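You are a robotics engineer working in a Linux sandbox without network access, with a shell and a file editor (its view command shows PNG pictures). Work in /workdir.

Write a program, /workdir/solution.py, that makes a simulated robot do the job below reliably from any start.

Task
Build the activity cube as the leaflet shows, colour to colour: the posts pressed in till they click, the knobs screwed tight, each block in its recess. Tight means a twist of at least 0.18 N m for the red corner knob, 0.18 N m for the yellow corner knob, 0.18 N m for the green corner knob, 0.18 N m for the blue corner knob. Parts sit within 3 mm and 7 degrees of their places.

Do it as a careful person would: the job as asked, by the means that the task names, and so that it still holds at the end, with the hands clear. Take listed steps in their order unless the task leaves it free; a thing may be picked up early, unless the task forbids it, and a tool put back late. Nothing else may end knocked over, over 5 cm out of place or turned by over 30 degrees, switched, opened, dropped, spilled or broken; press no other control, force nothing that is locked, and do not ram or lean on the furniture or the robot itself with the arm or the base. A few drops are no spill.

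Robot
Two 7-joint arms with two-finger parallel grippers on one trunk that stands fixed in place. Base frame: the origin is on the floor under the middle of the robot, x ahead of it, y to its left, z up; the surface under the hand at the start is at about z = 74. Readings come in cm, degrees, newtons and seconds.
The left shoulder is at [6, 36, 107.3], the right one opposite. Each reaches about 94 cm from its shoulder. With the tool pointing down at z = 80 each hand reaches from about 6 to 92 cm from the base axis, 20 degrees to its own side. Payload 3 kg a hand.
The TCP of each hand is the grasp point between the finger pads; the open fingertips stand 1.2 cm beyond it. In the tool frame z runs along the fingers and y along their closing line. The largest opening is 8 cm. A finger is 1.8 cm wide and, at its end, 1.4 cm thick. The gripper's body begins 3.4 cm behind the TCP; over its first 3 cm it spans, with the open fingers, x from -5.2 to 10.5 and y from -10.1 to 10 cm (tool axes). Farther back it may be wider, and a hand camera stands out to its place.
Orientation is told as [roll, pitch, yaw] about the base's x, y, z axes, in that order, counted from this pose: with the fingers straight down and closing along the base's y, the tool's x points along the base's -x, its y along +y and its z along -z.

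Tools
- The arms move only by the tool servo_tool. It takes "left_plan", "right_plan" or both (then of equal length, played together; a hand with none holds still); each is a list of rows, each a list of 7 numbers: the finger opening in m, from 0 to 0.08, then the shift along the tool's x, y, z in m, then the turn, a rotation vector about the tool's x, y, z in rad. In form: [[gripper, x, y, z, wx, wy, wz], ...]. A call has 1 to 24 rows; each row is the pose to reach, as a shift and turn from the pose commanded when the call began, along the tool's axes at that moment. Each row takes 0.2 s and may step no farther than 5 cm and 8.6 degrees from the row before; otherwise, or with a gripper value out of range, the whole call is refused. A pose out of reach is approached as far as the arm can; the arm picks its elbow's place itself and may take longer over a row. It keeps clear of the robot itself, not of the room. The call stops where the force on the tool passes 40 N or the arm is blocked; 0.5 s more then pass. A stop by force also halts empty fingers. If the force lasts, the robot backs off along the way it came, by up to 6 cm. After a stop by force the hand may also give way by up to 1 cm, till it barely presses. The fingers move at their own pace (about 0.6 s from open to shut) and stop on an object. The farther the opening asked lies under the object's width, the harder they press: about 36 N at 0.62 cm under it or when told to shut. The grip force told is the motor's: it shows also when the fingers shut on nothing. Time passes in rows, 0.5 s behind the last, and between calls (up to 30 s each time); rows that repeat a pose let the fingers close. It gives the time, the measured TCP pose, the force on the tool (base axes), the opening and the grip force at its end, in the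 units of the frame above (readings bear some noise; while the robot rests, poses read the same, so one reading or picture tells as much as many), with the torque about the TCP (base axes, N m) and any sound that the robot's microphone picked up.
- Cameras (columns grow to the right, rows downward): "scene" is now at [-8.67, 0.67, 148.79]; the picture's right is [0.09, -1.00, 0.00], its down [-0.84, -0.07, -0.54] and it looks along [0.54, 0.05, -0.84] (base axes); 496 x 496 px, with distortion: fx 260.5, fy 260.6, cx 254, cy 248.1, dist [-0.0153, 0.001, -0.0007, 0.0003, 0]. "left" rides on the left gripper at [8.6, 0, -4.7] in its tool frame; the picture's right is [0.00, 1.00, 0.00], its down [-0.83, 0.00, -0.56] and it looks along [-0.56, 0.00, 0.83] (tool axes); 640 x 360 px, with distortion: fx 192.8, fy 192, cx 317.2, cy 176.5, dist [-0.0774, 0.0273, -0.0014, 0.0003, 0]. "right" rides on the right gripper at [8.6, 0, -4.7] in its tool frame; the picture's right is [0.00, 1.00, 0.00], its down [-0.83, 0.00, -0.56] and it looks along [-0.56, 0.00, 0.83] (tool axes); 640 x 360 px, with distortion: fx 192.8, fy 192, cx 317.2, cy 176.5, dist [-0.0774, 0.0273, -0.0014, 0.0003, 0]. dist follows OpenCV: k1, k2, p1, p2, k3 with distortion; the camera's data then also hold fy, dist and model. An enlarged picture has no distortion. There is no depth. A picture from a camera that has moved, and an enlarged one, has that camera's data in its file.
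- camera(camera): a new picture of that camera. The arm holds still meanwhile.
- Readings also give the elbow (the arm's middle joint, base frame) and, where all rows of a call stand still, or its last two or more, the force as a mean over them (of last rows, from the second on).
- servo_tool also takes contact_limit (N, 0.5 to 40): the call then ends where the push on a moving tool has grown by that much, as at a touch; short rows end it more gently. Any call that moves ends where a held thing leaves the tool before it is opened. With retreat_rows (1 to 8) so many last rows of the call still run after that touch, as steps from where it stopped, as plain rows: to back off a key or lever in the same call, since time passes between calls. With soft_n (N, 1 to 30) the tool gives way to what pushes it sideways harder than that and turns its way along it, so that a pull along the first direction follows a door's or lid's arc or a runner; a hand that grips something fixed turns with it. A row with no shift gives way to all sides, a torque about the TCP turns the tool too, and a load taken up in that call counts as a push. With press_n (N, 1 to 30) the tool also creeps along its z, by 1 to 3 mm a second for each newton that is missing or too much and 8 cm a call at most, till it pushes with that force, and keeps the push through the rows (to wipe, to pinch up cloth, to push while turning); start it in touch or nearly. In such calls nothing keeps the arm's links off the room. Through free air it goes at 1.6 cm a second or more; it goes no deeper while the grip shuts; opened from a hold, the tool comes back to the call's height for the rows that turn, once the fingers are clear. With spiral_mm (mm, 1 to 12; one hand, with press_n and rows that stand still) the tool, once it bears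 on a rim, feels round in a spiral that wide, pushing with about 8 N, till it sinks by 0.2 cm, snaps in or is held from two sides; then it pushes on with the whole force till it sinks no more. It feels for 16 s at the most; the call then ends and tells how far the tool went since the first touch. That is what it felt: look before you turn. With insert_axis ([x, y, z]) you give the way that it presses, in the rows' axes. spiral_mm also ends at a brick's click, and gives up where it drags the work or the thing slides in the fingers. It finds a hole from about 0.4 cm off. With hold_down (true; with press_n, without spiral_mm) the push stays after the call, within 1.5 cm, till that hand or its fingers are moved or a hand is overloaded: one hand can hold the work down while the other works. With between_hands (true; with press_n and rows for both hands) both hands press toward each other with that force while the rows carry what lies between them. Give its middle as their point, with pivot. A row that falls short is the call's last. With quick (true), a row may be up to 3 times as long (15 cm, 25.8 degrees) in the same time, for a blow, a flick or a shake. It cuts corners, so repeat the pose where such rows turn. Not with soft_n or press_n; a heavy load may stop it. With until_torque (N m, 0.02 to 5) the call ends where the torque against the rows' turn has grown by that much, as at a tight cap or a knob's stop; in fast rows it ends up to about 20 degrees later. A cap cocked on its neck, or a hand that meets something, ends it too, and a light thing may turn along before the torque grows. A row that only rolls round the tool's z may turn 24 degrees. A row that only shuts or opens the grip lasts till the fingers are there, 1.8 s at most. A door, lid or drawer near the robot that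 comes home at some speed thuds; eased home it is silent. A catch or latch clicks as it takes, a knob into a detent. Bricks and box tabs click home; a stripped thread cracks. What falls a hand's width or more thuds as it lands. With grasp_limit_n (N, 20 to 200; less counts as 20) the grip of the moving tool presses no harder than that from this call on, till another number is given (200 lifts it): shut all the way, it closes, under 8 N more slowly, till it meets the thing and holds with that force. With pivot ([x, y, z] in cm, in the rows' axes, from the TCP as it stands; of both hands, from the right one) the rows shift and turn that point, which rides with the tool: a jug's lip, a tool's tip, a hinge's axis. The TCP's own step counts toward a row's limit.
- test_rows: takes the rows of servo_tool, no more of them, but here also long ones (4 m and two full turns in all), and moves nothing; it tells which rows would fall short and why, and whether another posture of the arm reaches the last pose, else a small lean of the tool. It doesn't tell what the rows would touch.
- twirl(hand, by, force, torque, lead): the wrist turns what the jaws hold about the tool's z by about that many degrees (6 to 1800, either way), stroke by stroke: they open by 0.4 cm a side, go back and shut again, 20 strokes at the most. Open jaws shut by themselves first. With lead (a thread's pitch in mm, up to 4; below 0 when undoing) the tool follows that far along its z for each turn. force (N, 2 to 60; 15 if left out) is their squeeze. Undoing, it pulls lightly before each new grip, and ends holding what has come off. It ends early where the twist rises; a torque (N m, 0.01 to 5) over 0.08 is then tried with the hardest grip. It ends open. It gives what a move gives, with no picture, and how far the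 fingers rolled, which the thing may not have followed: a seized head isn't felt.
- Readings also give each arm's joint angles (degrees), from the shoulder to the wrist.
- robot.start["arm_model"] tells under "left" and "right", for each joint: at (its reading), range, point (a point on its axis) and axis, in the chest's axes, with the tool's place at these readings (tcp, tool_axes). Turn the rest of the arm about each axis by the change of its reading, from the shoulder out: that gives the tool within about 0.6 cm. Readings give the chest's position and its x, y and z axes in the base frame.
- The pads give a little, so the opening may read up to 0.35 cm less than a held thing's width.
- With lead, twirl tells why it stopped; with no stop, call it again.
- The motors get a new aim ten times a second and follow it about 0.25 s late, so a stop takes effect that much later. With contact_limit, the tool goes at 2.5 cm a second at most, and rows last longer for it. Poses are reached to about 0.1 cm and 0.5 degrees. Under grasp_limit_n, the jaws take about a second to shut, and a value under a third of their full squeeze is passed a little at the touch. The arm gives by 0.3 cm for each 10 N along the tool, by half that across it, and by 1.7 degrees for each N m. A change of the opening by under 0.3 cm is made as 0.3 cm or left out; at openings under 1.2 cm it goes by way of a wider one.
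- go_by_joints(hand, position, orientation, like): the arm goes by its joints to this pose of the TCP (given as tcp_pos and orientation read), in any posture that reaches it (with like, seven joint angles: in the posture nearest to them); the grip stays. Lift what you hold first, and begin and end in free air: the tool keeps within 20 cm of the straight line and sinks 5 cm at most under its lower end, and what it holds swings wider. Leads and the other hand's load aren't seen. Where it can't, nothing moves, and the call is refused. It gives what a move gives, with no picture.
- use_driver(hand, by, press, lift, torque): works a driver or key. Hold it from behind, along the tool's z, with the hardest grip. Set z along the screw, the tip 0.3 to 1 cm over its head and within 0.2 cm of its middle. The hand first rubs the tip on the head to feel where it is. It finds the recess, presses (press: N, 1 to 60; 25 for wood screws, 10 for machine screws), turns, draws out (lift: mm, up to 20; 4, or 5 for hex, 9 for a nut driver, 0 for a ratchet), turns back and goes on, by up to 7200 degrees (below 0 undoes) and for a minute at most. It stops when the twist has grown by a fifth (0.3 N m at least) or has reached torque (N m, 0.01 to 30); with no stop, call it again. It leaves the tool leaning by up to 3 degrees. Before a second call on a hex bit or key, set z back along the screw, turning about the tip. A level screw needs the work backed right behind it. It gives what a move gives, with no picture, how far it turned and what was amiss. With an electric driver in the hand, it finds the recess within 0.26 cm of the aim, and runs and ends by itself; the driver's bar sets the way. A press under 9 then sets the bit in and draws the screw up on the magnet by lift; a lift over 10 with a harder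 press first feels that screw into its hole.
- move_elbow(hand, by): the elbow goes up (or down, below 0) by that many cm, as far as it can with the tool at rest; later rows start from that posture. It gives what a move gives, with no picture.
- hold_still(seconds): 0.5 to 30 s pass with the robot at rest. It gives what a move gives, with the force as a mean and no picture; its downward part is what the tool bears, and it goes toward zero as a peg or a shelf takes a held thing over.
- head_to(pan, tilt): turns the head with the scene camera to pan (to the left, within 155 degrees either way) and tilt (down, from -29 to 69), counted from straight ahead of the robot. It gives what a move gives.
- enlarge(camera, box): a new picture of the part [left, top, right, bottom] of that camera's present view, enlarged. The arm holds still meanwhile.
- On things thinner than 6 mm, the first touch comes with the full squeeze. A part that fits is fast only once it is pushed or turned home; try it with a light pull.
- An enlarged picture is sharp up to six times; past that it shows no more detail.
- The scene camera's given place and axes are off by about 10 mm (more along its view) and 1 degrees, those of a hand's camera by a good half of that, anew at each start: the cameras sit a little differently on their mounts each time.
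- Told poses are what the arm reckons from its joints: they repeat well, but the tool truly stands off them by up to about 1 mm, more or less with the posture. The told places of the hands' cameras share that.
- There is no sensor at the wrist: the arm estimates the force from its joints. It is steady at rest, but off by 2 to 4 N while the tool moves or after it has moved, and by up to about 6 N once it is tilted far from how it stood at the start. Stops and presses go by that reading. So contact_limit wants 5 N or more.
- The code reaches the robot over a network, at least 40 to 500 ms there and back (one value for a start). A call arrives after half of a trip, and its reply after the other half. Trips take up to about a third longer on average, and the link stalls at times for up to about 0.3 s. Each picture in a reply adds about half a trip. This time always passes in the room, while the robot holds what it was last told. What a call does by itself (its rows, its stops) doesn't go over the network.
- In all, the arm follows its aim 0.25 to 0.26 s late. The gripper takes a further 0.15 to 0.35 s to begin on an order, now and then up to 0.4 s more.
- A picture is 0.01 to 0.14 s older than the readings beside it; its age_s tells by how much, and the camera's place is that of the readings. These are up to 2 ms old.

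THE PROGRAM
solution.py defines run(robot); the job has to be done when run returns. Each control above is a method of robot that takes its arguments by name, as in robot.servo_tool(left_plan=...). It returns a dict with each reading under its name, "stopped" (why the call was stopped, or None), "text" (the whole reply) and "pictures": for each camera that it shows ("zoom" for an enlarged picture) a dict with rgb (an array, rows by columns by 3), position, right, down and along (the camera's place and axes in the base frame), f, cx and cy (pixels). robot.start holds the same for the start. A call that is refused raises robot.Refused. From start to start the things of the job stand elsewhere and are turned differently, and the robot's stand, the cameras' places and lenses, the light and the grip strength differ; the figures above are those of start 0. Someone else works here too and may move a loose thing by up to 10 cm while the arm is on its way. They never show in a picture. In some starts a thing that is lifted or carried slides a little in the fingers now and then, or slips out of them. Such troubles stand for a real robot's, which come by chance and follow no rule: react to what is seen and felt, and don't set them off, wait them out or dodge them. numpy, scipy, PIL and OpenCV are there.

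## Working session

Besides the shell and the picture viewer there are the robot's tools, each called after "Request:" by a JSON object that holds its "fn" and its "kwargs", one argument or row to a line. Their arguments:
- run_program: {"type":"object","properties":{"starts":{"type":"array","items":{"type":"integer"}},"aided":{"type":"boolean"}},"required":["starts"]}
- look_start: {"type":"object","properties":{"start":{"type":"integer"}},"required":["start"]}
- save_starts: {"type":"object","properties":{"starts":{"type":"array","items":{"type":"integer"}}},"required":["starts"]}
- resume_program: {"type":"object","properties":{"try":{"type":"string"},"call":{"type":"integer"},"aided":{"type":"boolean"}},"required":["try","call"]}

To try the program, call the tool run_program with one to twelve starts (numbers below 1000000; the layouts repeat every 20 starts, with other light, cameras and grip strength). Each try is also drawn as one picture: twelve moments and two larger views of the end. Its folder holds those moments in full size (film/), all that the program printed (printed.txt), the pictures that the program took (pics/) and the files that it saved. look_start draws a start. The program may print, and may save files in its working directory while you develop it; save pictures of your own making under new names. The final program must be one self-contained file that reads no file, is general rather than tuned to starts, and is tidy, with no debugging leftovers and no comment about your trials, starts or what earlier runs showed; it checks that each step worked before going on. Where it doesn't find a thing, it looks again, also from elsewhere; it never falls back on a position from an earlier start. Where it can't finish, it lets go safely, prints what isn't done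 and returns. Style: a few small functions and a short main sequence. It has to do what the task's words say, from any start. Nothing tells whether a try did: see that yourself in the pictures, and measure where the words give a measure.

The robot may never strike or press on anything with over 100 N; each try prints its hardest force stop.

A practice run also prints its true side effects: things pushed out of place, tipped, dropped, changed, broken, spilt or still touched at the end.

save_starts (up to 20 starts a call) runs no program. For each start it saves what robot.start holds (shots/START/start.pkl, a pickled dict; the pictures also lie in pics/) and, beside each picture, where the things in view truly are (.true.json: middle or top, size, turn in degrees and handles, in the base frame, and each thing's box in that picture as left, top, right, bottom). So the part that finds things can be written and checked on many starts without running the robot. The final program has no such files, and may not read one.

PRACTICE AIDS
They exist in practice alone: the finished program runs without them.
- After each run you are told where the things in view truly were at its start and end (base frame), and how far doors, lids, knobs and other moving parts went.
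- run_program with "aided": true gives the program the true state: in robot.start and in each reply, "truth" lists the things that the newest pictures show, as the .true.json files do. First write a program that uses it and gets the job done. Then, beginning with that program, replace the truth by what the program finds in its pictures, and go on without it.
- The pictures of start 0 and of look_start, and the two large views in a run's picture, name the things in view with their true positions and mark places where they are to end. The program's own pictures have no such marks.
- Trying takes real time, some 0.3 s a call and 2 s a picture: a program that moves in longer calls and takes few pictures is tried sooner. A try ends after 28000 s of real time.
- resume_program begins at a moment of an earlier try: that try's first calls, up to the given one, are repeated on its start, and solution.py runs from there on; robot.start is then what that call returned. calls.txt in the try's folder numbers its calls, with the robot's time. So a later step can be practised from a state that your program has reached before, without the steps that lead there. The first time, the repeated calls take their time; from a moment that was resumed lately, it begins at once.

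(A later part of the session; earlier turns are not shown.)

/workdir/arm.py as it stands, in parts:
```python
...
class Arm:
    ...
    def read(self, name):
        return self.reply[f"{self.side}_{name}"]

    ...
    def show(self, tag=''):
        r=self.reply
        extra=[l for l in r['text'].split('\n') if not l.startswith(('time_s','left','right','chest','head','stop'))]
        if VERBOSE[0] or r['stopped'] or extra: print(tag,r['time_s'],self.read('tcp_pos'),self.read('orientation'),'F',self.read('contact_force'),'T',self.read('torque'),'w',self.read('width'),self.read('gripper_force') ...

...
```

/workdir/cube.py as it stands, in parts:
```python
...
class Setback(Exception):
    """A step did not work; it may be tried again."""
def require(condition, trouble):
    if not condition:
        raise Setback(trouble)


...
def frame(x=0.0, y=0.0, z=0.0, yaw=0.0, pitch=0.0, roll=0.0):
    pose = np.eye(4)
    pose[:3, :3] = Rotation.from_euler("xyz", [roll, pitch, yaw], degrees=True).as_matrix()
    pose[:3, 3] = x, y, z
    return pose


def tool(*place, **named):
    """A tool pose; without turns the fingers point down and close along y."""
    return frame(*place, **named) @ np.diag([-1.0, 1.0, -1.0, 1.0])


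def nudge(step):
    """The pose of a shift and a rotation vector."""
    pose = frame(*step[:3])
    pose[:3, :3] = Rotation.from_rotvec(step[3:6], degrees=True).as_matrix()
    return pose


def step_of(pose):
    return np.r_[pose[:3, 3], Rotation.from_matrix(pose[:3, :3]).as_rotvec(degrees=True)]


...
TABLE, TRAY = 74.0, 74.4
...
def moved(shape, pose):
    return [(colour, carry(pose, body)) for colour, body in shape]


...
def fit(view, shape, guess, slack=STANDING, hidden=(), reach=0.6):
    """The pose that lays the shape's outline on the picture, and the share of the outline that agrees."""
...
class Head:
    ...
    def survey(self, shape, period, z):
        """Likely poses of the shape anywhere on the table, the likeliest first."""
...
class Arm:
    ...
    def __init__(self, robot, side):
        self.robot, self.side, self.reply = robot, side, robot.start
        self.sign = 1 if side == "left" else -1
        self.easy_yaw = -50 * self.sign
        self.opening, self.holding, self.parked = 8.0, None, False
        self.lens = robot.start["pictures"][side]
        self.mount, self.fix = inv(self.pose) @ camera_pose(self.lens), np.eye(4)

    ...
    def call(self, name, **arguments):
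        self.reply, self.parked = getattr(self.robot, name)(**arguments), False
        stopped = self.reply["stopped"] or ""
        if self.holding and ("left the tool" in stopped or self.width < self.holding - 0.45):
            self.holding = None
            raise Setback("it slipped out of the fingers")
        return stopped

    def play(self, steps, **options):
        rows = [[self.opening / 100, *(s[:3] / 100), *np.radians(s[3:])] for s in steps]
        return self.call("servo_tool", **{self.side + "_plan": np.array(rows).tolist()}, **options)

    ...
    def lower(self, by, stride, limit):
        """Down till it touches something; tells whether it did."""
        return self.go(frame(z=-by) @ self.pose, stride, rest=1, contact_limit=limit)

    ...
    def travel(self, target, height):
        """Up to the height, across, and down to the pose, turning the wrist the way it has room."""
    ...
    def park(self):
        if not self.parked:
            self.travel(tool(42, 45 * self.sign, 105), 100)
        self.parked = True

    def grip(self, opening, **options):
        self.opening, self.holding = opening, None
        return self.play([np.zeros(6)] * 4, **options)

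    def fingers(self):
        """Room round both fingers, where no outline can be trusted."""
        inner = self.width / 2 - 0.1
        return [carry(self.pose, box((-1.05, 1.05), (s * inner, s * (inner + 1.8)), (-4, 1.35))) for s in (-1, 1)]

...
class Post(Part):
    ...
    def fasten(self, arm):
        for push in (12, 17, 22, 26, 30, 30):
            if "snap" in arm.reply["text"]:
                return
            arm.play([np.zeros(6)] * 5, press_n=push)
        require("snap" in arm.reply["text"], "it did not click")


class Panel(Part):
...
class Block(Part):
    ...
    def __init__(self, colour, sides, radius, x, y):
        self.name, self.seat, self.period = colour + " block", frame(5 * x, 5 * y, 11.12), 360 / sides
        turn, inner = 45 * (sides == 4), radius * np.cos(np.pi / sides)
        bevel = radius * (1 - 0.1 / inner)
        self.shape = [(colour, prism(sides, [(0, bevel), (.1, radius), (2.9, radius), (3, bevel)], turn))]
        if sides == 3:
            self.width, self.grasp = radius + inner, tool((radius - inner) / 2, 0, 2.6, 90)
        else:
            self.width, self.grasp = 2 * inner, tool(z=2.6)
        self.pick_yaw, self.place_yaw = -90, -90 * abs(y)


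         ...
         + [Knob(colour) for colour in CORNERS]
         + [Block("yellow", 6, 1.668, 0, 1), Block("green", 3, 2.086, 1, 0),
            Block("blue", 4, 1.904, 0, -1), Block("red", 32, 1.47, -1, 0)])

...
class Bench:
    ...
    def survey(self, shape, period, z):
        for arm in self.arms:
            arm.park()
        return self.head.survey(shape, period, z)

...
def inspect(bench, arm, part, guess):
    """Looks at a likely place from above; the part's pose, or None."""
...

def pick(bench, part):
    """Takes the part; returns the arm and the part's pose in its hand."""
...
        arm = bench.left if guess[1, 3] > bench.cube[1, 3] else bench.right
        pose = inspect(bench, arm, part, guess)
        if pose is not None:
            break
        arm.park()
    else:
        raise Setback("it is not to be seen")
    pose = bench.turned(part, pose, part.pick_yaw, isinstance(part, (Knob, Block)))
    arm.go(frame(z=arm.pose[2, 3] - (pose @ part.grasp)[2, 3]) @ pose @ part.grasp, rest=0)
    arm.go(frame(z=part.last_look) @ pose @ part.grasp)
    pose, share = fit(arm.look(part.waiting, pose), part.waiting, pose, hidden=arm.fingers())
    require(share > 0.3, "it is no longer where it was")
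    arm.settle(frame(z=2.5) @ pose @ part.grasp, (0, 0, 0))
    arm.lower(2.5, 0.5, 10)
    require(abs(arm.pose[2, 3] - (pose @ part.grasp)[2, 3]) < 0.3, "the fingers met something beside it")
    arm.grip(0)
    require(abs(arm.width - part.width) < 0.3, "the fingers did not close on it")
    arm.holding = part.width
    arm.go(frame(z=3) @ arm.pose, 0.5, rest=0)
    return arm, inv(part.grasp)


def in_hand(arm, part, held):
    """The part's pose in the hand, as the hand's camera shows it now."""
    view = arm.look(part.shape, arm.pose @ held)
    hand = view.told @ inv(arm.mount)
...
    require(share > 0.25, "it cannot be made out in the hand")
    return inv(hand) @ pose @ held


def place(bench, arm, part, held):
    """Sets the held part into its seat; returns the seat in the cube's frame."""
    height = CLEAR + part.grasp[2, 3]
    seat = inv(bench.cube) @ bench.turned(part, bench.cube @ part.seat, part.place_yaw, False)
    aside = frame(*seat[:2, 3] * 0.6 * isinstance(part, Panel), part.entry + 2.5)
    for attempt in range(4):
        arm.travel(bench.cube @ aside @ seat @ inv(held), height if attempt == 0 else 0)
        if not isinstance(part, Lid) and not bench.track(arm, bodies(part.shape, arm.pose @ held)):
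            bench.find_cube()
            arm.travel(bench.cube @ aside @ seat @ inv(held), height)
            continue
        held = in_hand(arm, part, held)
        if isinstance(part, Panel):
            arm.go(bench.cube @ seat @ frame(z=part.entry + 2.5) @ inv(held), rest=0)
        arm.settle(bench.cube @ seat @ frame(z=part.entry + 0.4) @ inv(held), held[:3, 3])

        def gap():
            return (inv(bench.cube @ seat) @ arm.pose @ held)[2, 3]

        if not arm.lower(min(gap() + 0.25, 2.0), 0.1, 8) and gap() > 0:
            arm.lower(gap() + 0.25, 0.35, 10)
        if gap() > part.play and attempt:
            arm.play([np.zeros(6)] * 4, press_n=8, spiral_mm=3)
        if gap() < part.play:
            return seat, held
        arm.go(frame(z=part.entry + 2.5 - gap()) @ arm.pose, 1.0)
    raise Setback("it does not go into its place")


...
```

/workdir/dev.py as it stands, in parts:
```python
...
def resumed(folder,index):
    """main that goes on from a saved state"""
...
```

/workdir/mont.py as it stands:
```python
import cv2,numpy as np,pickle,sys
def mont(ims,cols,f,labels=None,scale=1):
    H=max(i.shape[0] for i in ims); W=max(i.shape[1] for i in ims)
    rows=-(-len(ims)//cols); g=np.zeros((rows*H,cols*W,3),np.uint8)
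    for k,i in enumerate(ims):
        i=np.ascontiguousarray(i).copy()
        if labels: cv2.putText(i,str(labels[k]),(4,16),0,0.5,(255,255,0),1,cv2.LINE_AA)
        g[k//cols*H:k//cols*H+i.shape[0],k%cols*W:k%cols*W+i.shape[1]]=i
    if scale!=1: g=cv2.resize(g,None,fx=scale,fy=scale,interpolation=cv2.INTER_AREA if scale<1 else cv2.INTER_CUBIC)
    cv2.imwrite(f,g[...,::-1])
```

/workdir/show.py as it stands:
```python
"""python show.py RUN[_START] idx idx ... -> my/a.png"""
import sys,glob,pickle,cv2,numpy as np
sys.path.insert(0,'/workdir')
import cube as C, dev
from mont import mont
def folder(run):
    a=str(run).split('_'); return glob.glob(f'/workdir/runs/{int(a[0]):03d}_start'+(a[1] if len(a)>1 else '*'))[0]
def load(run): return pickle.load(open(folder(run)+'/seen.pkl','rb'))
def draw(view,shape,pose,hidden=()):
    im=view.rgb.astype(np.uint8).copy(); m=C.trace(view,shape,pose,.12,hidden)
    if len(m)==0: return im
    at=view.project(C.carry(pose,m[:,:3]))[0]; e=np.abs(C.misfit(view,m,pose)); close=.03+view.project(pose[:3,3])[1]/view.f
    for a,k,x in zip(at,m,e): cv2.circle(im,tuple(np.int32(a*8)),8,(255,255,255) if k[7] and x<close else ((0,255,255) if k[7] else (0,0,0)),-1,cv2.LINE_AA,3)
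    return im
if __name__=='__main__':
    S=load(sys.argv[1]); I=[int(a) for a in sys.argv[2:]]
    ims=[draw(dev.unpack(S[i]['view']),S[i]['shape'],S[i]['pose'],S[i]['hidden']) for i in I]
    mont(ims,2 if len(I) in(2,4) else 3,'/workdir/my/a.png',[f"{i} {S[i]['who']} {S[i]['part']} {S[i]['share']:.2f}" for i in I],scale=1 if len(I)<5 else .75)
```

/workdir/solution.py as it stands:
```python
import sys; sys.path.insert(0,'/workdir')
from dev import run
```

View /workdir/my/a.png

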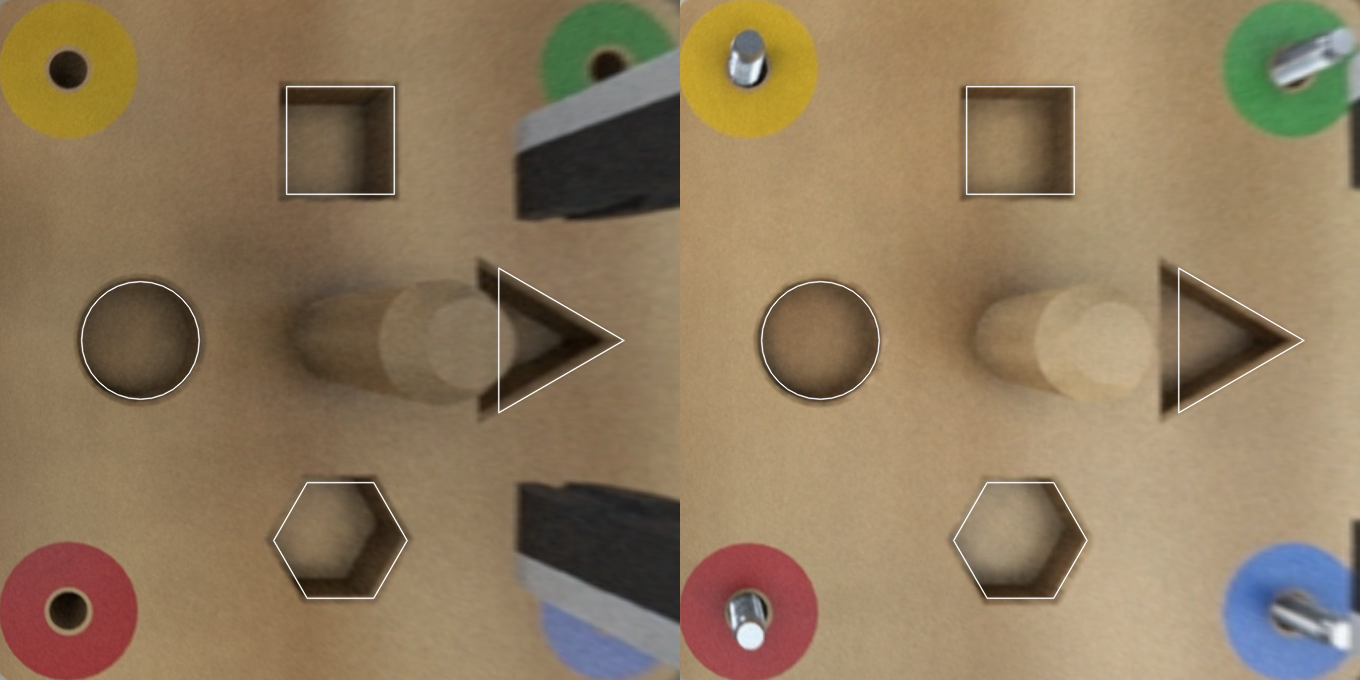

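```bash
cd /workdir
python - <<'E'
s=open('cube.py').read()
def rep(a,b,n=1):
    global s
    assert s.count(a)>=1,a
    s=s.replace(a,b)
rep('''        if not self.parked:
            self.travel(tool(42, 45 * self.sign, 105), 100)
        self.parked = True
''','''        """Out of the head camera's way, and back to the upright posture that the arm drifts from as it works."""
        if not self.parked:
            place = [42, 45 * self.sign, 105]
            self.travel(tool(*place), 100)
            self.call("go_by_joints", hand=self.side, position=place, orientation=[0, 0, 0],
                      like=[14 * self.sign, -30, 0, 152, 0, 58, 14 * self.sign])
        self.parked = True
''')
rep('''        stopped = self.reply["stopped"] or ""
''','''        self.clicked |= "snap" in self.reply["text"]
        stopped = self.reply["stopped"] or ""
''')
rep("self.opening, self.holding, self.parked = 8.0, None, False","self.opening, self.holding, self.parked, self.clicked = 8.0, None, False, False")
rep('''        for push in (12, 17, 22, 26, 30, 30):
            if "snap" in arm.reply["text"]:
                return
            arm.play([np.zeros(6)] * 5, press_n=push)
        require("snap" in arm.reply["text"], "it did not click")
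''','''        for push in (12, 17, 22, 26, 30, 30):
            if not arm.clicked:
                arm.play([np.zeros(6)] * 5, press_n=push)
        if not arm.clicked:
            arm.lower(1.5, 0.07, 40)
        require(arm.clicked, "it did not click")
''')
rep('frame(5 * x, 5 * y, 11.12)','frame(x, y, 11.12)')
rep('''[Block("yellow", 6, 1.668, 0, 1), Block("green", 3, 2.086, 1, 0),
            Block("blue", 4, 1.904, 0, -1), Block("red", 32, 1.47, -1, 0)])''','''[Block("yellow", 6, 1.668, 0, 5), Block("green", 3, 2.086, 4.65, 0),
            Block("blue", 4, 1.904, 0, -5), Block("red", 32, 1.47, -5, 0)])''')
rep("-90, -90 * abs(y)","-90, -90 * bool(y)")
rep('''    for guess in bench.survey(part.waiting, part.period, TRAY)[:3]:
        arm = bench.left if guess[1, 3] > bench.cube[1, 3] else bench.right
        pose = inspect(bench, arm, part, guess)
        if pose is not None:
            break
        arm.park()
    else:
        raise Setback("it is not to be seen")
''','''    arm, pose = locate(bench, part)
''')
rep('''def pick(bench, part):''','''def locate(bench, part):
    """The arm that is to take the part, and the part's pose as that arm's camera shows it."""
    empty = []
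    for _ in range(3):
        guesses = [guess for guess in bench.survey(part.waiting, part.period, TRAY)
                   if all(norm(guess[:2, 3] - place) > 1 for place in empty)]
        require(guesses, "it is not to be seen")
        arm = bench.left if guesses[0][1, 3] > bench.cube[1, 3] else bench.right
        pose = inspect(bench, arm, part, guesses[0])
        if pose is not None:
            return arm, pose
        empty.append(guesses[0][:2, 3])
    raise Setback("it is not to be seen")


def pick(bench, part):''')
rep('''    arm.grip(0)
''','''    off = step_of(inv(arm.pose) @ pose @ part.grasp)
    arm.grip(0)
''')
rep("    arm.holding = part.width\n","    arm.holding, arm.clicked = part.width, False\n")
rep("    return arm, inv(part.grasp)\n","    return arm, nudge(off * (1, 0, 1, 0, 1, 0)) @ inv(part.grasp)\n")
rep("def in_hand(arm, part, held):","def in_hand(arm, part, held, level_known):")
rep('''    pose, share = fit(view, moved(part.shape, held), hand, (.3, .1, .4, .3, 2, part.swivel), arm.fingers(), 0.5)
''','''    slack = (.3, .1, .04, .3, 2, part.swivel) if level_known else (.04, .1, .4, .3, 2, part.swivel)
    pose, share = fit(view, moved(part.shape, held), hand, slack, arm.fingers(), 0.5)
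''')
rep("held = in_hand(arm, part, held)","held = in_hand(arm, part, held, attempt > 0)")
open('cube.py','w').write(s)
E
```

```text
(no output)
```

Request:
{"fn": "run_program", "kwargs": {
  "starts": [0,1,3,4,5,6,7,8]
}}

```text
start 0: the program ran to its end; ended at 1534 s after 555 calls; force stops 0; side effects: none; picture: runs/020_start0/film.png
truly, at the start (base frame, cm): cube base middle [44.6, 6.8, 75.0], turned -90.0 degrees; orange sun panel middle [46.9, -17.8, 78.6], turned -90.0 degrees; purple star panel middle [34.5, -17.8, 78.6], turned -90.0 degrees; teal raindrop panel middle [53.1, -17.8, 78.6], turned -90.0 degrees; pink heart panel middle [40.7, -17.8, 78.6], turned -90.0 degrees; cube lid middle [47.2, 33.3, 76.4], turned -92.0 degrees; red round block middle [33.2, 30.8, 75.9], turned -92.0 degrees; blue square block middle [33.5, 42.4, 75.9], turned -92.0 degrees; green triangle block middle [33.1, 37.1, 75.9], turned -62.0 degrees; yellow hexagon block middle [33.0, 25.0, 75.9], turned -92.0 degrees; red corner post middle [40.7, -28.3, 80.4], turned -90.0 degrees; red corner knob middle [46.9, -34.1, 75.4], turned -135.0 degrees; yellow corner post middle [53.1, -28.3, 80.4], turned -90.0 degrees; yellow corner knob middle [34.5, -34.1, 75.4], turned -135.0 degrees; green corner post middle [34.5, -28.3, 80.4], turned -90.0 degrees; green corner knob middle [53.1, -34.1, 75.4], turned -135.0 degrees
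truly, at the end (base frame, cm): cube base middle [44.1, 6.8, 75.0], turned -90.0 degrees; orange sun panel middle [37.3, 6.8, 80.2], turned -90.0 degrees; purple star panel middle [44.2, 0.0, 80.2], turned 180.0 degrees; teal raindrop panel middle [50.9, 6.8, 80.2], turned -90.0 degrees; cube lid middle [44.1, 6.8, 86.5], turned -90.0 degrees; red round block middle [33.2, 30.8, 75.9], turned -92.0 degrees; blue square block middle [33.5, 42.4, 75.9], turned -92.0 degrees; green triangle block middle [33.1, 37.1, 75.9], turned -62.0 degrees; yellow hexagon block middle [33.0, 25.0, 75.9], turned -92.0 degrees; red corner post middle [37.3, 13.6, 80.9], turned -90.0 degrees; red corner knob middle [37.3, 13.6, 86.9], turned 121.0 degrees; yellow corner post middle [37.3, 0.0, 80.9], turned -90.0 degrees; yellow corner knob middle [37.3, 0.0, 86.9], turned 124.0 degrees; green corner post middle [50.9, 0.0, 80.9], turned -90.0 degrees; green corner knob middle [50.9, 0.0, 86.9], turned 127.0 degrees; blue corner knob middle [50.9, 13.6, 86.9], turned 136.0 degrees
966 yellow knob setback: it is no longer where it was
1472 yellow block setback: the place is out of reach
1490 yellow block setback: the fingers met something beside it
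1509 yellow block setback: the place is out of reach
1527 yellow block setback: the place is out of reach
1527 yellow block Stopped, as the place is out of reach. Not done: yellow block, green block, blue block, red block
cpu 31

start 1: the program ran to its end; ended at 187 s after 115 calls; force stops 0; side effects: none; picture: runs/020_start1/film.png
truly, at the start (base frame, cm): cube base middle [55.0, 2.1, 75.0], turned -86.0 degrees; orange sun panel middle [56.8, -20.9, 78.6], turned -90.0 degrees; purple star panel middle [44.4, -20.9, 78.6], turned -90.0 degrees; teal raindrop panel middle [63.0, -20.9, 78.6], turned -90.0 degrees; pink heart panel middle [50.6, -20.9, 78.6], turned -90.0 degrees; cube lid middle [57.9, 29.0, 76.4], turned -90.0 degrees; red round block middle [44.0, 26.2, 75.9], turned -90.0 degrees; blue square block middle [44.0, 37.8, 75.9], turned -90.0 degrees; green triangle block middle [43.7, 32.5, 75.9], turned -60.0 degrees; yellow hexagon block middle [43.9, 20.4, 75.9], turned -90.0 degrees; red corner post middle [50.6, -31.4, 80.4], turned -90.0 degrees; red corner knob middle [56.8, -37.2, 75.4], turned -135.0 degrees; yellow corner post middle [63.0, -31.4, 80.4], turned -90.0 degrees; yellow corner knob middle [44.4, -37.2, 75.4], turned -135.0 degrees; green corner post middle [44.4, -31.4, 80.4], turned -90.0 degrees; green corner knob middle [63.0, -37.2, 75.4], turned -135.0 degrees
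truly, at the end (base frame, cm): cube base middle [55.0, 2.1, 75.0], turned -86.0 degrees; orange sun panel middle [56.8, -20.9, 78.6], turned -90.0 degrees; purple star panel middle [44.4, -20.9, 78.6], turned -90.0 degrees; teal raindrop panel middle [63.0, -20.9, 78.6], turned -90.0 degrees; pink heart panel middle [50.6, -20.9, 78.6], turned -90.0 degrees; cube lid middle [57.9, 29.0, 76.4], turned -90.0 degrees; red round block middle [44.0, 26.2, 75.9], turned -90.0 degrees; blue square block middle [44.0, 37.8, 75.9], turned -90.0 degrees; green triangle block middle [43.7, 32.5, 75.9], turned -60.0 degrees; yellow hexagon block middle [43.9, 20.4, 75.9], turned -90.0 degrees; red corner post middle [50.6, -31.4, 80.4], turned -90.0 degrees; red corner knob middle [56.8, -37.2, 75.4], turned -135.0 degrees; yellow corner post middle [63.0, -31.4, 80.4], turned -90.0 degrees; yellow corner knob middle [44.4, -37.2, 75.4], turned -135.0 degrees; green corner post middle [44.4, -31.4, 80.4], turned -90.0 degrees; green corner knob middle [63.0, -37.2, 75.4], turned -135.0 degrees
112 blue post setback: the fingers met something beside it
135 blue post setback: the fingers met something beside it
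158 blue post setback: the fingers met something beside it
181 blue post setback: the fingers met something beside it
181 blue post Stopped, as the fingers met something beside it. Not done: blue post, green post, yellow post, red post, pink panel, teal panel, purple panel, orange panel, lid, blue knob, green knob, yellow knob, red knob, yellow block, green block, blue block, red block
cpu 9

start 3: the program ran to its end; ended at 224 s after 113 calls; force stops 0; side effects: wj blue post is still touched; picture: runs/020_start3/film.png
truly, at the start (base frame, cm): cube base middle [62.2, 3.8, 75.0], turned -91.0 degrees; orange sun panel middle [64.5, -21.3, 78.6], turned -90.0 degrees; purple star panel middle [52.1, -21.3, 78.6], turned -90.0 degrees; teal raindrop panel middle [70.7, -21.3, 78.6], turned -90.0 degrees; pink heart panel middle [58.3, -21.3, 78.6], turned -90.0 degrees; cube lid middle [64.8, 30.1, 76.4], turned -90.0 degrees; red round block middle [50.8, 27.3, 75.9], turned -90.0 degrees; blue square block middle [50.9, 38.9, 75.9], turned -90.0 degrees; green triangle block middle [50.6, 33.5, 75.9], turned -60.0 degrees; yellow hexagon block middle [50.8, 21.5, 75.9], turned -90.0 degrees; red corner post middle [58.3, -31.8, 80.4], turned -90.0 degrees; red corner knob middle [64.5, -37.6, 75.4], turned -135.0 degrees; yellow corner post middle [70.7, -31.8, 80.4], turned -90.0 degrees; yellow corner knob middle [52.1, -37.6, 75.4], turned -135.0 degrees; green corner post middle [52.1, -31.8, 80.4], turned -90.0 degrees; green corner knob middle [70.7, -37.6, 75.4], turned -135.0 degrees
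truly, at the end (base frame, cm): cube base middle [61.1, 4.2, 75.0], turned -90.0 degrees; orange sun panel middle [64.5, -21.3, 78.6], turned -90.0 degrees; purple star panel middle [52.1, -21.3, 78.6], turned -90.0 degrees; teal raindrop panel middle [70.7, -21.3, 78.6], turned -90.0 degrees; pink heart panel middle [58.3, -21.3, 78.6], turned -90.0 degrees; cube lid middle [64.8, 30.1, 76.4], turned -90.0 degrees; red round block middle [50.8, 27.3, 75.9], turned -90.0 degrees; blue square block middle [50.9, 38.9, 75.9], turned -90.0 degrees; green triangle block middle [50.6, 33.5, 75.9], turned -60.0 degrees; yellow hexagon block middle [50.8, 21.5, 75.9], turned -90.0 degrees; red corner post middle [58.3, -31.8, 80.4], turned -90.0 degrees; red corner knob middle [64.5, -37.6, 75.4], turned -135.0 degrees; yellow corner post middle [70.7, -31.8, 80.4], turned -90.0 degrees; yellow corner knob middle [52.1, -37.6, 75.4], turned -135.0 degrees; green corner post middle [52.1, -31.8, 80.4], turned -90.0 degrees; green corner knob middle [70.7, -37.6, 75.4], turned -135.0 degrees
217 blue post setback: it does not go into its place
217 blue post Stopped, as it does not go into its place. Not done: blue post, green post, yellow post, red post, pink panel, teal panel, purple panel, orange panel, lid, blue knob, green knob, yellow knob, red knob, yellow block, green block, blue block, red block
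cpu 8

start 4: the program ran to its end; ended at 1710 s after 622 calls; force stops 0; side effects: none; picture: runs/020_start4/film.png
truly, at the start (base frame, cm): cube base middle [59.0, -2.8, 75.0], turned -90.0 degrees; orange sun panel middle [60.2, -24.5, 78.6], turned -90.0 degrees; purple star panel middle [47.8, -24.6, 78.6], turned -90.0 degrees; teal raindrop panel middle [66.4, -24.5, 78.6], turned -90.0 degrees; pink heart panel middle [54.0, -24.6, 78.6], turned -90.0 degrees; cube lid middle [61.5, 26.3, 76.4], turned -94.0 degrees; red round block middle [47.4, 24.3, 75.9], turned -94.0 degrees; blue square block middle [48.2, 35.9, 75.9], turned -94.0 degrees; green triangle block middle [47.6, 30.6, 75.9], turned -64.0 degrees; yellow hexagon block middle [47.0, 18.5, 75.9], turned -94.0 degrees; red corner post middle [54.1, -35.1, 80.4], turned -90.0 degrees; red corner knob middle [60.3, -40.8, 75.4], turned -135.0 degrees; yellow corner post middle [66.5, -35.0, 80.4], turned -90.0 degrees; yellow corner knob middle [47.9, -40.9, 75.4], turned -135.0 degrees; green corner post middle [47.9, -35.1, 80.4], turned -90.0 degrees; green corner knob middle [66.5, -40.8, 75.4], turned -135.0 degrees
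truly, at the end (base frame, cm): cube base middle [58.7, -2.7, 75.0], turned -91.0 degrees; orange sun panel middle [52.0, -2.6, 80.2], turned -91.0 degrees; purple star panel middle [58.6, -9.5, 80.2], turned 179.0 degrees; teal raindrop panel middle [65.5, -2.8, 80.2], turned -91.0 degrees; pink heart panel middle [58.9, 4.1, 80.2], turned 179.0 degrees; cube lid middle [58.7, -2.7, 86.5], turned -91.0 degrees; red round block middle [53.7, -2.5, 86.6], turned -8.0 degrees; blue square block middle [58.6, -7.7, 86.6], turned -91.0 degrees; green triangle block middle [63.1, -2.3, 86.6], turned -61.0 degrees; yellow hexagon block middle [58.7, 2.3, 86.6], turned -91.0 degrees; red corner post middle [52.0, 4.2, 80.9], turned -91.0 degrees; red corner knob middle [52.0, 4.2, 86.9], turned 124.0 degrees; yellow corner post middle [51.9, -9.4, 80.9], turned -91.0 degrees; yellow corner knob middle [51.9, -9.4, 86.9], turned 120.0 degrees; green corner post middle [65.5, -9.6, 80.9], turned -91.0 degrees; green corner knob middle [65.5, -9.6, 86.9], turned 116.0 degrees
cpu 34

start 5: the program ran to its end; ended at 339 s after 201 calls; force stops 0; side effects: none; picture: runs/020_start5/film.png
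truly, at the start (base frame, cm): cube base middle [59.0, 11.3, 75.0], turned -90.0 degrees; orange sun panel middle [60.8, -10.5, 78.6], turned -90.0 degrees; purple star panel middle [48.4, -10.4, 78.6], turned -90.0 degrees; teal raindrop panel middle [67.0, -10.5, 78.6], turned -90.0 degrees; pink heart panel middle [54.6, -10.5, 78.6], turned -90.0 degrees; cube lid middle [61.5, 37.8, 76.4], turned -90.0 degrees; red round block middle [47.6, 34.9, 75.9], turned -90.0 degrees; blue square block middle [47.6, 46.5, 75.9], turned -90.0 degrees; green triangle block middle [47.3, 41.2, 75.9], turned -60.0 degrees; yellow hexagon block middle [47.6, 29.1, 75.9], turned -90.0 degrees; red corner post middle [54.5, -21.0, 80.4], turned -90.0 degrees; red corner knob middle [60.7, -26.8, 75.4], turned -135.0 degrees; yellow corner post middle [66.9, -21.0, 80.4], turned -90.0 degrees; yellow corner knob middle [48.3, -26.7, 75.4], turned -135.0 degrees; green corner post middle [48.3, -20.9, 80.4], turned -90.0 degrees; green corner knob middle [66.9, -26.8, 75.4], turned -135.0 degrees
truly, at the end (base frame, cm): cube base middle [54.5, 11.3, 75.0], turned -89.0 degrees; orange sun panel middle [60.8, -10.5, 78.6], turned -90.0 degrees; purple star panel middle [48.4, -10.4, 78.6], turned -90.0 degrees; teal raindrop panel middle [67.0, -10.5, 78.6], turned -90.0 degrees; pink heart panel middle [54.6, -10.5, 78.6], turned -90.0 degrees; cube lid middle [61.5, 37.8, 76.4], turned -90.0 degrees; red round block middle [47.6, 34.9, 75.9], turned -90.0 degrees; blue square block middle [47.6, 46.5, 75.9], turned -90.0 degrees; green triangle block middle [47.3, 41.2, 75.9], turned -60.0 degrees; yellow hexagon block middle [47.6, 29.1, 75.9], turned -90.0 degrees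; red corner post middle [47.6, 18.1, 80.9], turned -90.0 degrees; red corner knob middle [60.7, -26.8, 75.4], turned -135.0 degrees; yellow corner post middle [47.7, 4.5, 80.9], turned -90.0 degrees; yellow corner knob middle [48.3, -26.7, 75.4], turned -135.0 degrees; green corner post middle [61.3, 4.6, 80.9], turned -89.0 degrees; green corner knob middle [66.9, -26.8, 75.4], turned -135.0 degrees
333 pink panel setback: it is not to be seen
333 pink panel setback: it is not to be seen
333 pink panel setback: it is not to be seen
333 pink panel setback: it is not to be seen
333 pink panel Stopped, as it is not to be seen. Not done: pink panel, teal panel, purple panel, orange panel, lid, blue knob, green knob, yellow knob, red knob, yellow block, green block, blue block, red block
cpu 14

start 6: the program ran to its end; ended at 1714 s after 680 calls; force stops 0; side effects: none; picture: runs/020_start6/film.png
truly, at the start (base frame, cm): cube base middle [59.5, 0.6, 75.0], turned -84.0 degrees; orange sun panel middle [61.0, -24.8, 78.6], turned -90.0 degrees; purple star panel middle [48.6, -24.8, 78.6], turned -90.0 degrees; teal raindrop panel middle [67.2, -24.8, 78.6], turned -90.0 degrees; pink heart panel middle [54.8, -24.8, 78.6], turned -90.0 degrees; cube lid middle [61.5, 27.5, 76.4], turned -89.0 degrees; red round block middle [47.6, 24.3, 75.9], turned -89.0 degrees; blue square block middle [47.4, 35.9, 75.9], turned -89.0 degrees; green triangle block middle [47.2, 30.5, 75.9], turned -59.0 degrees; yellow hexagon block middle [47.7, 18.5, 75.9], turned -89.0 degrees; red corner post middle [54.8, -35.3, 80.4], turned -90.0 degrees; red corner knob middle [61.0, -41.1, 75.4], turned -135.0 degrees; yellow corner post middle [67.2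, -35.3, 80.4], turned -90.0 degrees; yellow corner knob middle [48.6, -41.1, 75.4], turned -135.0 degrees; green corner post middle [48.6, -35.3, 80.4], turned -90.0 degrees; green corner knob middle [67.2, -41.1, 75.4], turned -135.0 degrees
truly, at the end (base frame, cm): cube base middle [59.1, 0.5, 75.0], turned -86.0 degrees; orange sun panel middle [52.3, 0.0, 80.2], turned -86.0 degrees; purple star panel middle [59.6, -6.3, 80.2], turned -176.0 degrees; teal raindrop panel middle [65.9, 0.9, 80.2], turned -86.0 degrees; pink heart panel middle [58.7, 7.3, 80.2], turned -176.0 degrees; cube lid middle [59.2, 0.5, 86.5], turned -86.0 degrees; red round block middle [54.2, 0.1, 86.6], turned 1.0 degrees; blue square block middle [59.6, -4.5, 86.6], turned -86.0 degrees; green triangle block middle [63.7, 0.5, 86.6], turned 64.0 degrees; yellow hexagon block middle [58.9, 5.5, 86.6], turned -86.0 degrees; red corner post middle [51.9, 6.8, 80.9], turned -86.0 degrees; red corner knob middle [51.9, 6.8, 86.9], turned 129.0 degrees; yellow corner post middle [52.8, -6.8, 80.9], turned -86.0 degrees; yellow corner knob middle [52.8, -6.8, 86.9], turned 130.0 degrees; green corner post middle [66.4, -5.8, 80.9], turned -86.0 degrees; green corner knob middle [66.4, -5.8, 86.9], turned 127.0 degrees
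476 orange panel setback: it slipped out of the fingers
1039 yellow knob setback: it is no longer where it was
cpu 36

start 7: the program ran to its end; ended at 1676 s after 613 calls; force stops 0; side effects: none; picture: runs/020_start7/film.png
truly, at the start (base frame, cm): cube base middle [60.6, 3.3, 75.0], turned -66.0 degrees; orange sun panel middle [64.6, -21.3, 78.6], turned -90.0 degrees; purple star panel middle [52.2, -21.3, 78.6], turned -90.0 degrees; teal raindrop panel middle [70.8, -21.3, 78.6], turned -90.0 degrees; pink heart panel middle [58.4, -21.3, 78.6], turned -90.0 degrees; cube lid middle [64.9, 30.7, 76.4], turned -92.0 degrees; red round block middle [50.9, 28.1, 75.9], turned -92.0 degrees; blue square block middle [51.2, 39.7, 75.9], turned -92.0 degrees; green triangle block middle [50.8, 34.4, 75.9], turned -62.0 degrees; yellow hexagon block middle [50.7, 22.3, 75.9], turned -92.0 degrees; red corner post middle [58.4, -31.8, 80.4], turned -90.0 degrees; red corner knob middle [64.6, -37.6, 75.4], turned -135.0 degrees; yellow corner post middle [70.8, -31.8, 80.4], turned -90.0 degrees; yellow corner knob middle [52.2, -37.6, 75.4], turned -135.0 degrees; green corner post middle [52.2, -31.8, 80.4], turned -90.0 degrees; green corner knob middle [70.8, -37.6, 75.4], turned -135.0 degrees
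truly, at the end (base frame, cm): cube base middle [60.5, 3.4, 75.0], turned -66.0 degrees; orange sun panel middle [54.4, 0.7, 80.2], turned -66.0 degrees; purple star panel middle [63.3, -2.8, 80.2], turned -156.0 degrees; teal raindrop panel middle [66.8, 6.1, 80.2], turned -66.0 degrees; pink heart panel middle [57.8, 9.6, 80.2], turned -156.0 degrees; cube lid middle [60.6, 3.5, 86.5], turned -66.0 degrees; red round block middle [56.1, 1.4, 86.6], turned -3.0 degrees; blue square block middle [62.6, -1.1, 86.6], turned -66.0 degrees; green triangle block middle [64.4, 5.7, 86.6], turned -36.0 degrees; yellow hexagon block middle [58.5, 8.0, 86.6], turned -125.0 degrees; red corner post middle [51.6, 6.8, 80.9], turned -66.0 degrees; red corner knob middle [51.6, 6.8, 86.9], turned 107.0 degrees; yellow corner post middle [57.1, -5.6, 80.9], turned -66.0 degrees; yellow corner knob middle [57.1, -5.6, 86.9], turned 103.0 degrees; green corner post middle [69.5, 0.0, 80.9], turned -66.0 degrees; green corner knob middle [69.5, 0.0, 86.9], turned 101.0 degrees
cpu 34

start 8: the program ran to its end; ended at 275 s after 198 calls; force stops 0; side effects: none; picture: runs/020_start8/film.png
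truly, at the start (base frame, cm): cube base middle [62.4, 8.0, 75.0], turned -95.0 degrees; orange sun panel middle [64.6, -14.2, 78.6], turned -90.0 degrees; purple star panel middle [52.2, -14.2, 78.6], turned -90.0 degrees; teal raindrop panel middle [70.8, -14.2, 78.6], turned -90.0 degrees; pink heart panel middle [58.4, -14.2, 78.6], turned -90.0 degrees; cube lid middle [64.6, 34.8, 76.4], turned -93.0 degrees; red round block middle [50.5, 32.5, 75.9], turned -93.0 degrees; blue square block middle [51.1, 44.1, 75.9], turned -93.0 degrees; green triangle block middle [50.6, 38.8, 75.9], turned -63.0 degrees; yellow hexagon block middle [50.3, 26.7, 75.9], turned -93.0 degrees; red corner post middle [58.4, -24.7, 80.4], turned -90.0 degrees; red corner knob middle [64.6, -30.5, 75.4], turned -135.0 degrees; yellow corner post middle [70.8, -24.7, 80.4], turned -90.0 degrees; yellow corner knob middle [52.2, -30.5, 75.4], turned -135.0 degrees; green corner post middle [52.2, -24.7, 80.4], turned -90.0 degrees; green corner knob middle [70.8, -30.5, 75.4], turned -135.0 degrees
truly, at the end (base frame, cm): cube base middle [57.7, 8.4, 75.0], turned -95.0 degrees; orange sun panel middle [64.6, -14.2, 78.6], turned -90.0 degrees; purple star panel middle [52.2, -14.2, 78.6], turned -90.0 degrees; teal raindrop panel middle [70.8, -14.2, 78.6], turned -90.0 degrees; pink heart panel middle [58.4, -14.2, 78.6], turned -90.0 degrees; cube lid middle [64.6, 34.8, 76.4], turned -93.0 degrees; red round block middle [50.5, 32.5, 75.9], turned -93.0 degrees; blue square block middle [51.1, 44.1, 75.9], turned -93.0 degrees; green triangle block middle [50.6, 38.8, 75.9], turned -63.0 degrees; yellow hexagon block middle [50.3, 26.7, 75.9], turned -93.0 degrees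; red corner post middle [51.5, 15.8, 80.9], turned -96.0 degrees; red corner knob middle [64.6, -30.5, 75.4], turned -135.0 degrees; yellow corner post middle [50.3, 2.3, 80.9], turned -96.0 degrees; yellow corner knob middle [52.2, -30.5, 75.4], turned -135.0 degrees; green corner post middle [63.8, 1.0, 80.9], turned -95.0 degrees; green corner knob middle [70.8, -30.5, 75.4], turned -135.0 degrees
272 pink panel setback: it is not to be seen
272 pink panel setback: it is not to be seen
272 pink panel setback: it is not to be seen
272 pink panel setback: it is not to be seen
272 pink panel Stopped, as it is not to be seen. Not done: pink panel, teal panel, purple panel, orange panel, lid, blue knob, green knob, yellow knob, red knob, yellow block, green block, blue block, red block
cpu 14
```

```bash
cd /workdir; for d in runs/020_*; do echo $d $(date -r $d/solution.py +%T) $(date -r $d/log.txt +%T); done
```

```text
runs/020_start0 02:23:58 02:59:42
runs/020_start1 02:24:23 02:27:00
runs/020_start3 02:23:58 02:28:15
runs/020_start4 02:24:22 03:05:33
runs/020_start5 02:24:24 02:30:38
runs/020_start6 02:24:20 03:03:14
runs/020_start7 02:23:58 03:02:59
runs/020_start8 02:23:58 02:29:20
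```

```bash
cd /workdir; echo == 1; awk '$1>70 && $1<120' runs/020_start1/log.txt | grep -v survey | cut -c1-200; echo == 3; awk '$1>90' runs/020_start3/log.txt | grep -v survey | cut -c1-200 | head -40
```

```text
== 1
  73   l servo  [48.35, 1.37, 91.01] [-0.1, 0.1, 0.0] F [1.0, -0.9, -0.4] w 8.01  
  77   l servo  [56.4, 3.32, 90.98] [0.0, 0.2, -89.9] F [-0.2, -0.6, 1.4] w 8.01  
  80   l servo  [47.37, 3.43, 99.0] [0.0, 0.2, -89.9] F [1.0, -0.4, -0.2] w 8.01  
  84   l servo  [55.34, 1.29, 96.03] [0.4, -0.2, -170.1] F [-0.8, -0.8, 1.3] w 8.01  
  89   l servo  [55.29, 1.37, 96.0] [0.4, 0.0, -44.8] F [0.3, -1.3, 0.7] w 8.01  
  89 =  calib left [ 0.67 -0.17  0.01  0.02  0.45 -0.93] [55.21  2.14 74.    0.    0.    4.2 ]
  93   l servo  [55.25, 2.11, 90.0] [-0.1, 0.0, -0.3] F [1.3, -0.8, 1.4] w 8.01  
  93   fit track 12 [55.2   2.13 74.02  4.18] d [-0.01 -0.01  0.02  0.    0.   -0.02] 1.0
  93 =  blue post call 51
  95   l servo  [55.18, 2.2, 100.01] [0.0, 0.0, -0.3] F [0.6, -0.3, 0.3] w 8.01  
  98   l servo  [41.97, 44.87, 104.98] [0.1, 0.0, 0.1] F [1.5, -1.1, 1.1] w 8.01  
  99 . l go_by {'position': [42, 45, 105], 'orientation': [0, 0, 0], 'like': [14, -30, 0, 152, 0, 58, 14]} [41.97, 45.01, 105.0] [0.1, 0.0, 0.1] F [1.3, -1.8, 1.3] w 8.01  
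 103   r servo  [56.18, -29.8, 92.44] [-0.3, -0.1, -27.6] F [1.7, 1.9, 0.1] w 3.77  
 103   fit inspect 19 [ 55.94 -31.29  74.4  -43.48] d [-0.16 -0.28  0.    0.    0.   -0.75] 0.64
 105   r servo  [56.01, -31.34, 92.42] [0.0, 0.1, -44.0] F [0.0, 0.4, 0.5] w 3.77  
 107   r servo  [55.91, -31.23, 88.51] [0.0, 0.1, -43.3] F [0.2, -0.1, 1.5] w 3.77  
 107   fit pick 20 [ 56.04 -31.29  74.4  -50.16] d [ 0.07  0.06  0.    0.    0.   -6.68] 0.57
 109   r servo  [56.04, -31.38, 86.0] [0.1, 0.1, -50.0] F [-0.5, -0.3, 1.2] w 3.77  
 110   r servo  [56.04, -31.27, 86.02] [0.1, 0.1, -50.0] F [-0.3, -1.2, 0.8] w 3.77  
 112 . r servo {'contact_limit': 10} [56.14, -31.32, 85.2] [0.5, 0.0, -50.0] F [-1.2, -0.2, 1.1] w 3.77 stopped in row 4 (right hand): TOUCH 
 112 !! setback: the fingers met something beside it
 114   r servo  [56.04, -31.27, 85.23] [0.1, -0.4, -50.0] F [0.3, 0.7, 1.7] w 5.17  
 114 =  blue post call 65
 115   r servo  [56.03, -31.34, 100.03] [-0.1, -0.2, -49.9] F [0.5, 0.4, 0.1] w 5.17  
 118   r servo  [42.01, -44.96, 104.92] [0.2, -0.1, -0.1] F [-2.0, 0.7, 0.5] w 5.17  
 119 . r go_by {'position': [42, -45, 105], 'orientation': [0, 0, 0], 'like': [-14, -30, 0, 152, 0, 58, -14]} [42.0, -44.98, 105.02] [0.2, 0.0, -0.1] F [-0.4, 1.2, 1.0] w 5.17  
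== 3
  91 . l servo {'contact_limit': 20} [70.45, 3.73, 75.91] [-0.1, -0.1, -0.9] F [3.2, 0.5, 2.3] w 8.0  
  93   l servo  [71.4, 3.75, 75.81] [0.0, -0.1, -0.9] F [-0.2, 0.8, -0.3] w 8.0  
  94   l servo  [71.4, 3.78, 90.03] [0.0, -0.1, -0.9] F [-0.4, 0.2, 1.0] w 8.0  
  96   l servo  [60.73, 3.88, 90.04] [0.0, -0.1, -0.3] F [0.0, 1.8, -1.3] w 8.0  
  96   fit track 13 [60.93  3.94 74.01 -0.84] d [0.21 0.04 0.01 0.   0.   0.04] 1.0
  96 =  blue post call 60
  97   l servo  [60.8, 3.95, 99.91] [0.0, 0.0, -0.3] F [0.3, 1.2, -0.5] w 8.0  
 101   l servo  [41.83, 44.87, 105.09] [0.1, 0.0, 0.1] F [-0.2, 0.4, -0.9] w 8.0  
 102 . l go_by {'position': [42, 45, 105], 'orientation': [0, 0, 0], 'like': [14, -30, 0, 152, 0, 58, 14]} [42.0, 45.04, 104.96] [0.1, 0.0, 0.1] F [-0.7, 0.7, 0.3] w 8.0  
 105   r servo  [64.89, -32.12, 92.61] [0.1, -0.3, -14.0] F [0.1, -1.3, -0.3] w 3.83  
 105   fit inspect 20 [ 64.55 -31.83  74.4   -0.16] d [ 0.18  0.05  0.    0.    0.   -1.47] 0.82
 107   r servo  [64.57, -31.86, 92.67] [0.1, 0.1, 0.1] F [0.1, -1.5, -0.8] w 3.83  
 108   r servo  [64.5, -31.88, 88.4] [0.1, 0.1, -0.1] F [-0.6, -2.2, 0.8] w 3.83  
 108   fit pick 21 [ 64.55 -31.82  74.4    0.01] d [0.   0.01 0.   0.   0.   0.16] 1.0
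 110   r servo  [64.55, -31.78, 86.03] [0.1, 0.1, -0.1] F [-1.5, -0.5, -0.2] w 3.83  
 111   r servo  [64.56, -31.78, 86.04] [0.1, 0.1, -0.1] F [-1.5, -0.6, 0.0] w 3.83  
 112   r servo  [64.55, -31.89, 86.02] [0.1, 0.1, -0.1] F [-1.5, -0.2, -1.3] w 3.83  
 114   r servo  [64.56, -31.77, 85.92] [0.1, 0.1, -0.1] F [-1.3, -1.7, -0.4] w 3.83  
 115 . r servo {'contact_limit': 10} [64.6, -31.78, 83.47] [0.1, 0.1, -0.1] F [0.0, -2.3, -1.3] w 3.83  
 117   r servo  [64.59, -31.78, 83.47] [0.1, 0.1, -0.1] F [-0.1, -1.9, -1.3] w 2.2  
 119   r servo  [64.54, -31.78, 86.46] [0.1, 0.1, -0.1] F [-0.1, -1.3, -1.1] w 2.12  
 121   r servo  [64.52, -31.71, 99.09] [0.1, 0.2, -0.1] F [-0.6, -1.9, -1.5] w 2.12  
 124   r servo  [67.94, 10.65, 99.06] [-0.2, -0.5, -0.7] F [1.3, -2.1, -0.7] w 2.09  
 125   r servo  [67.94, 10.6, 87.39] [-0.1, 0.5, -1.0] F [0.1, -0.8, -0.7] w 2.09  
 125   fit track 22 [60.71  3.86 74.01 -0.79] d [-0.23 -0.09  0.01  0.    0.    0.05] 0.99
 125   fit in_hand 23  d [ 0.   -0.06  0.81 -0.16  1.44 -0.09] 0.86
 127   r servo  [67.61, 10.62, 86.41] [-0.2, -1.3, -1.0] F [0.2, -1.4, -0.4] w 2.09  
 131 . r servo {'contact_limit': 8} [67.62, 10.65, 85.32] [-0.2, -1.3, -1.0] F [0.3, -1.8, 0.9] w 2.09 stopped in row 17 (right hand): TOUCH 
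 133   r servo  [67.58, 10.67, 88.4] [-0.2, -1.3, -1.0] F [0.9, -0.7, -0.4] w 2.09  
 135   r servo  [67.58, 10.67, 88.38] [-0.2, -1.3, -1.0] F [0.8, -0.9, -0.3] w 2.09  
 135   fit track 24 [60.72  3.84 74.02 -0.78] d [ 0.02 -0.02  0.02  0.    0.    0.01] 1.0
 135   fit in_hand 25  d [ 0.7   0.    0.06  0.12 -3.32 -0.06] 0.88
 137   r servo  [68.39, 10.54, 86.33] [0.2, 1.7, -0.9] F [0.7, -2.2, -0.1] w 2.09  
 138   r servo  [68.38, 10.54, 86.33] [0.2, 1.7, -0.9] F [0.4, -2.1, 0.1] w 2.09  
 139   r servo  [68.28, 10.52, 86.29] [0.2, 1.7, -0.9] F [0.1, -1.6, -0.1] w 2.09  
 140   r servo  [68.26, 10.55, 86.4] [0.2, 1.7, -0.9] F [0.5, -2.1, 0.3] w 2.09  
 145 . r servo {'contact_limit': 8} [68.24, 10.59, 85.3] [0.2, 1.8, -0.9] F [-1.1, -0.9, 1.9] w 2.09 stopped in row 18 (right hand): TOUCH 
 162 ! r servo {'press_n': 8, 'spiral_mm': 3} [68.35, 10.83, 85.23] [-0.3, 2.2, -1.4] F [-4.0, -4.6, 7.8] w 2.09  ['the right tool went since the first touch: [0.09, 0.24, -0.03]']
 164   r servo  [68.41, 10.86, 88.0] [0.1, 1.8, -1.0] F [0.0, -1.1, 0.1] w 2.09  
 165   r servo  [68.37, 10.54, 88.46] [0.1, 1.8, -1.0] F [0.3, -1.3, -0.3] w 2.09  
```

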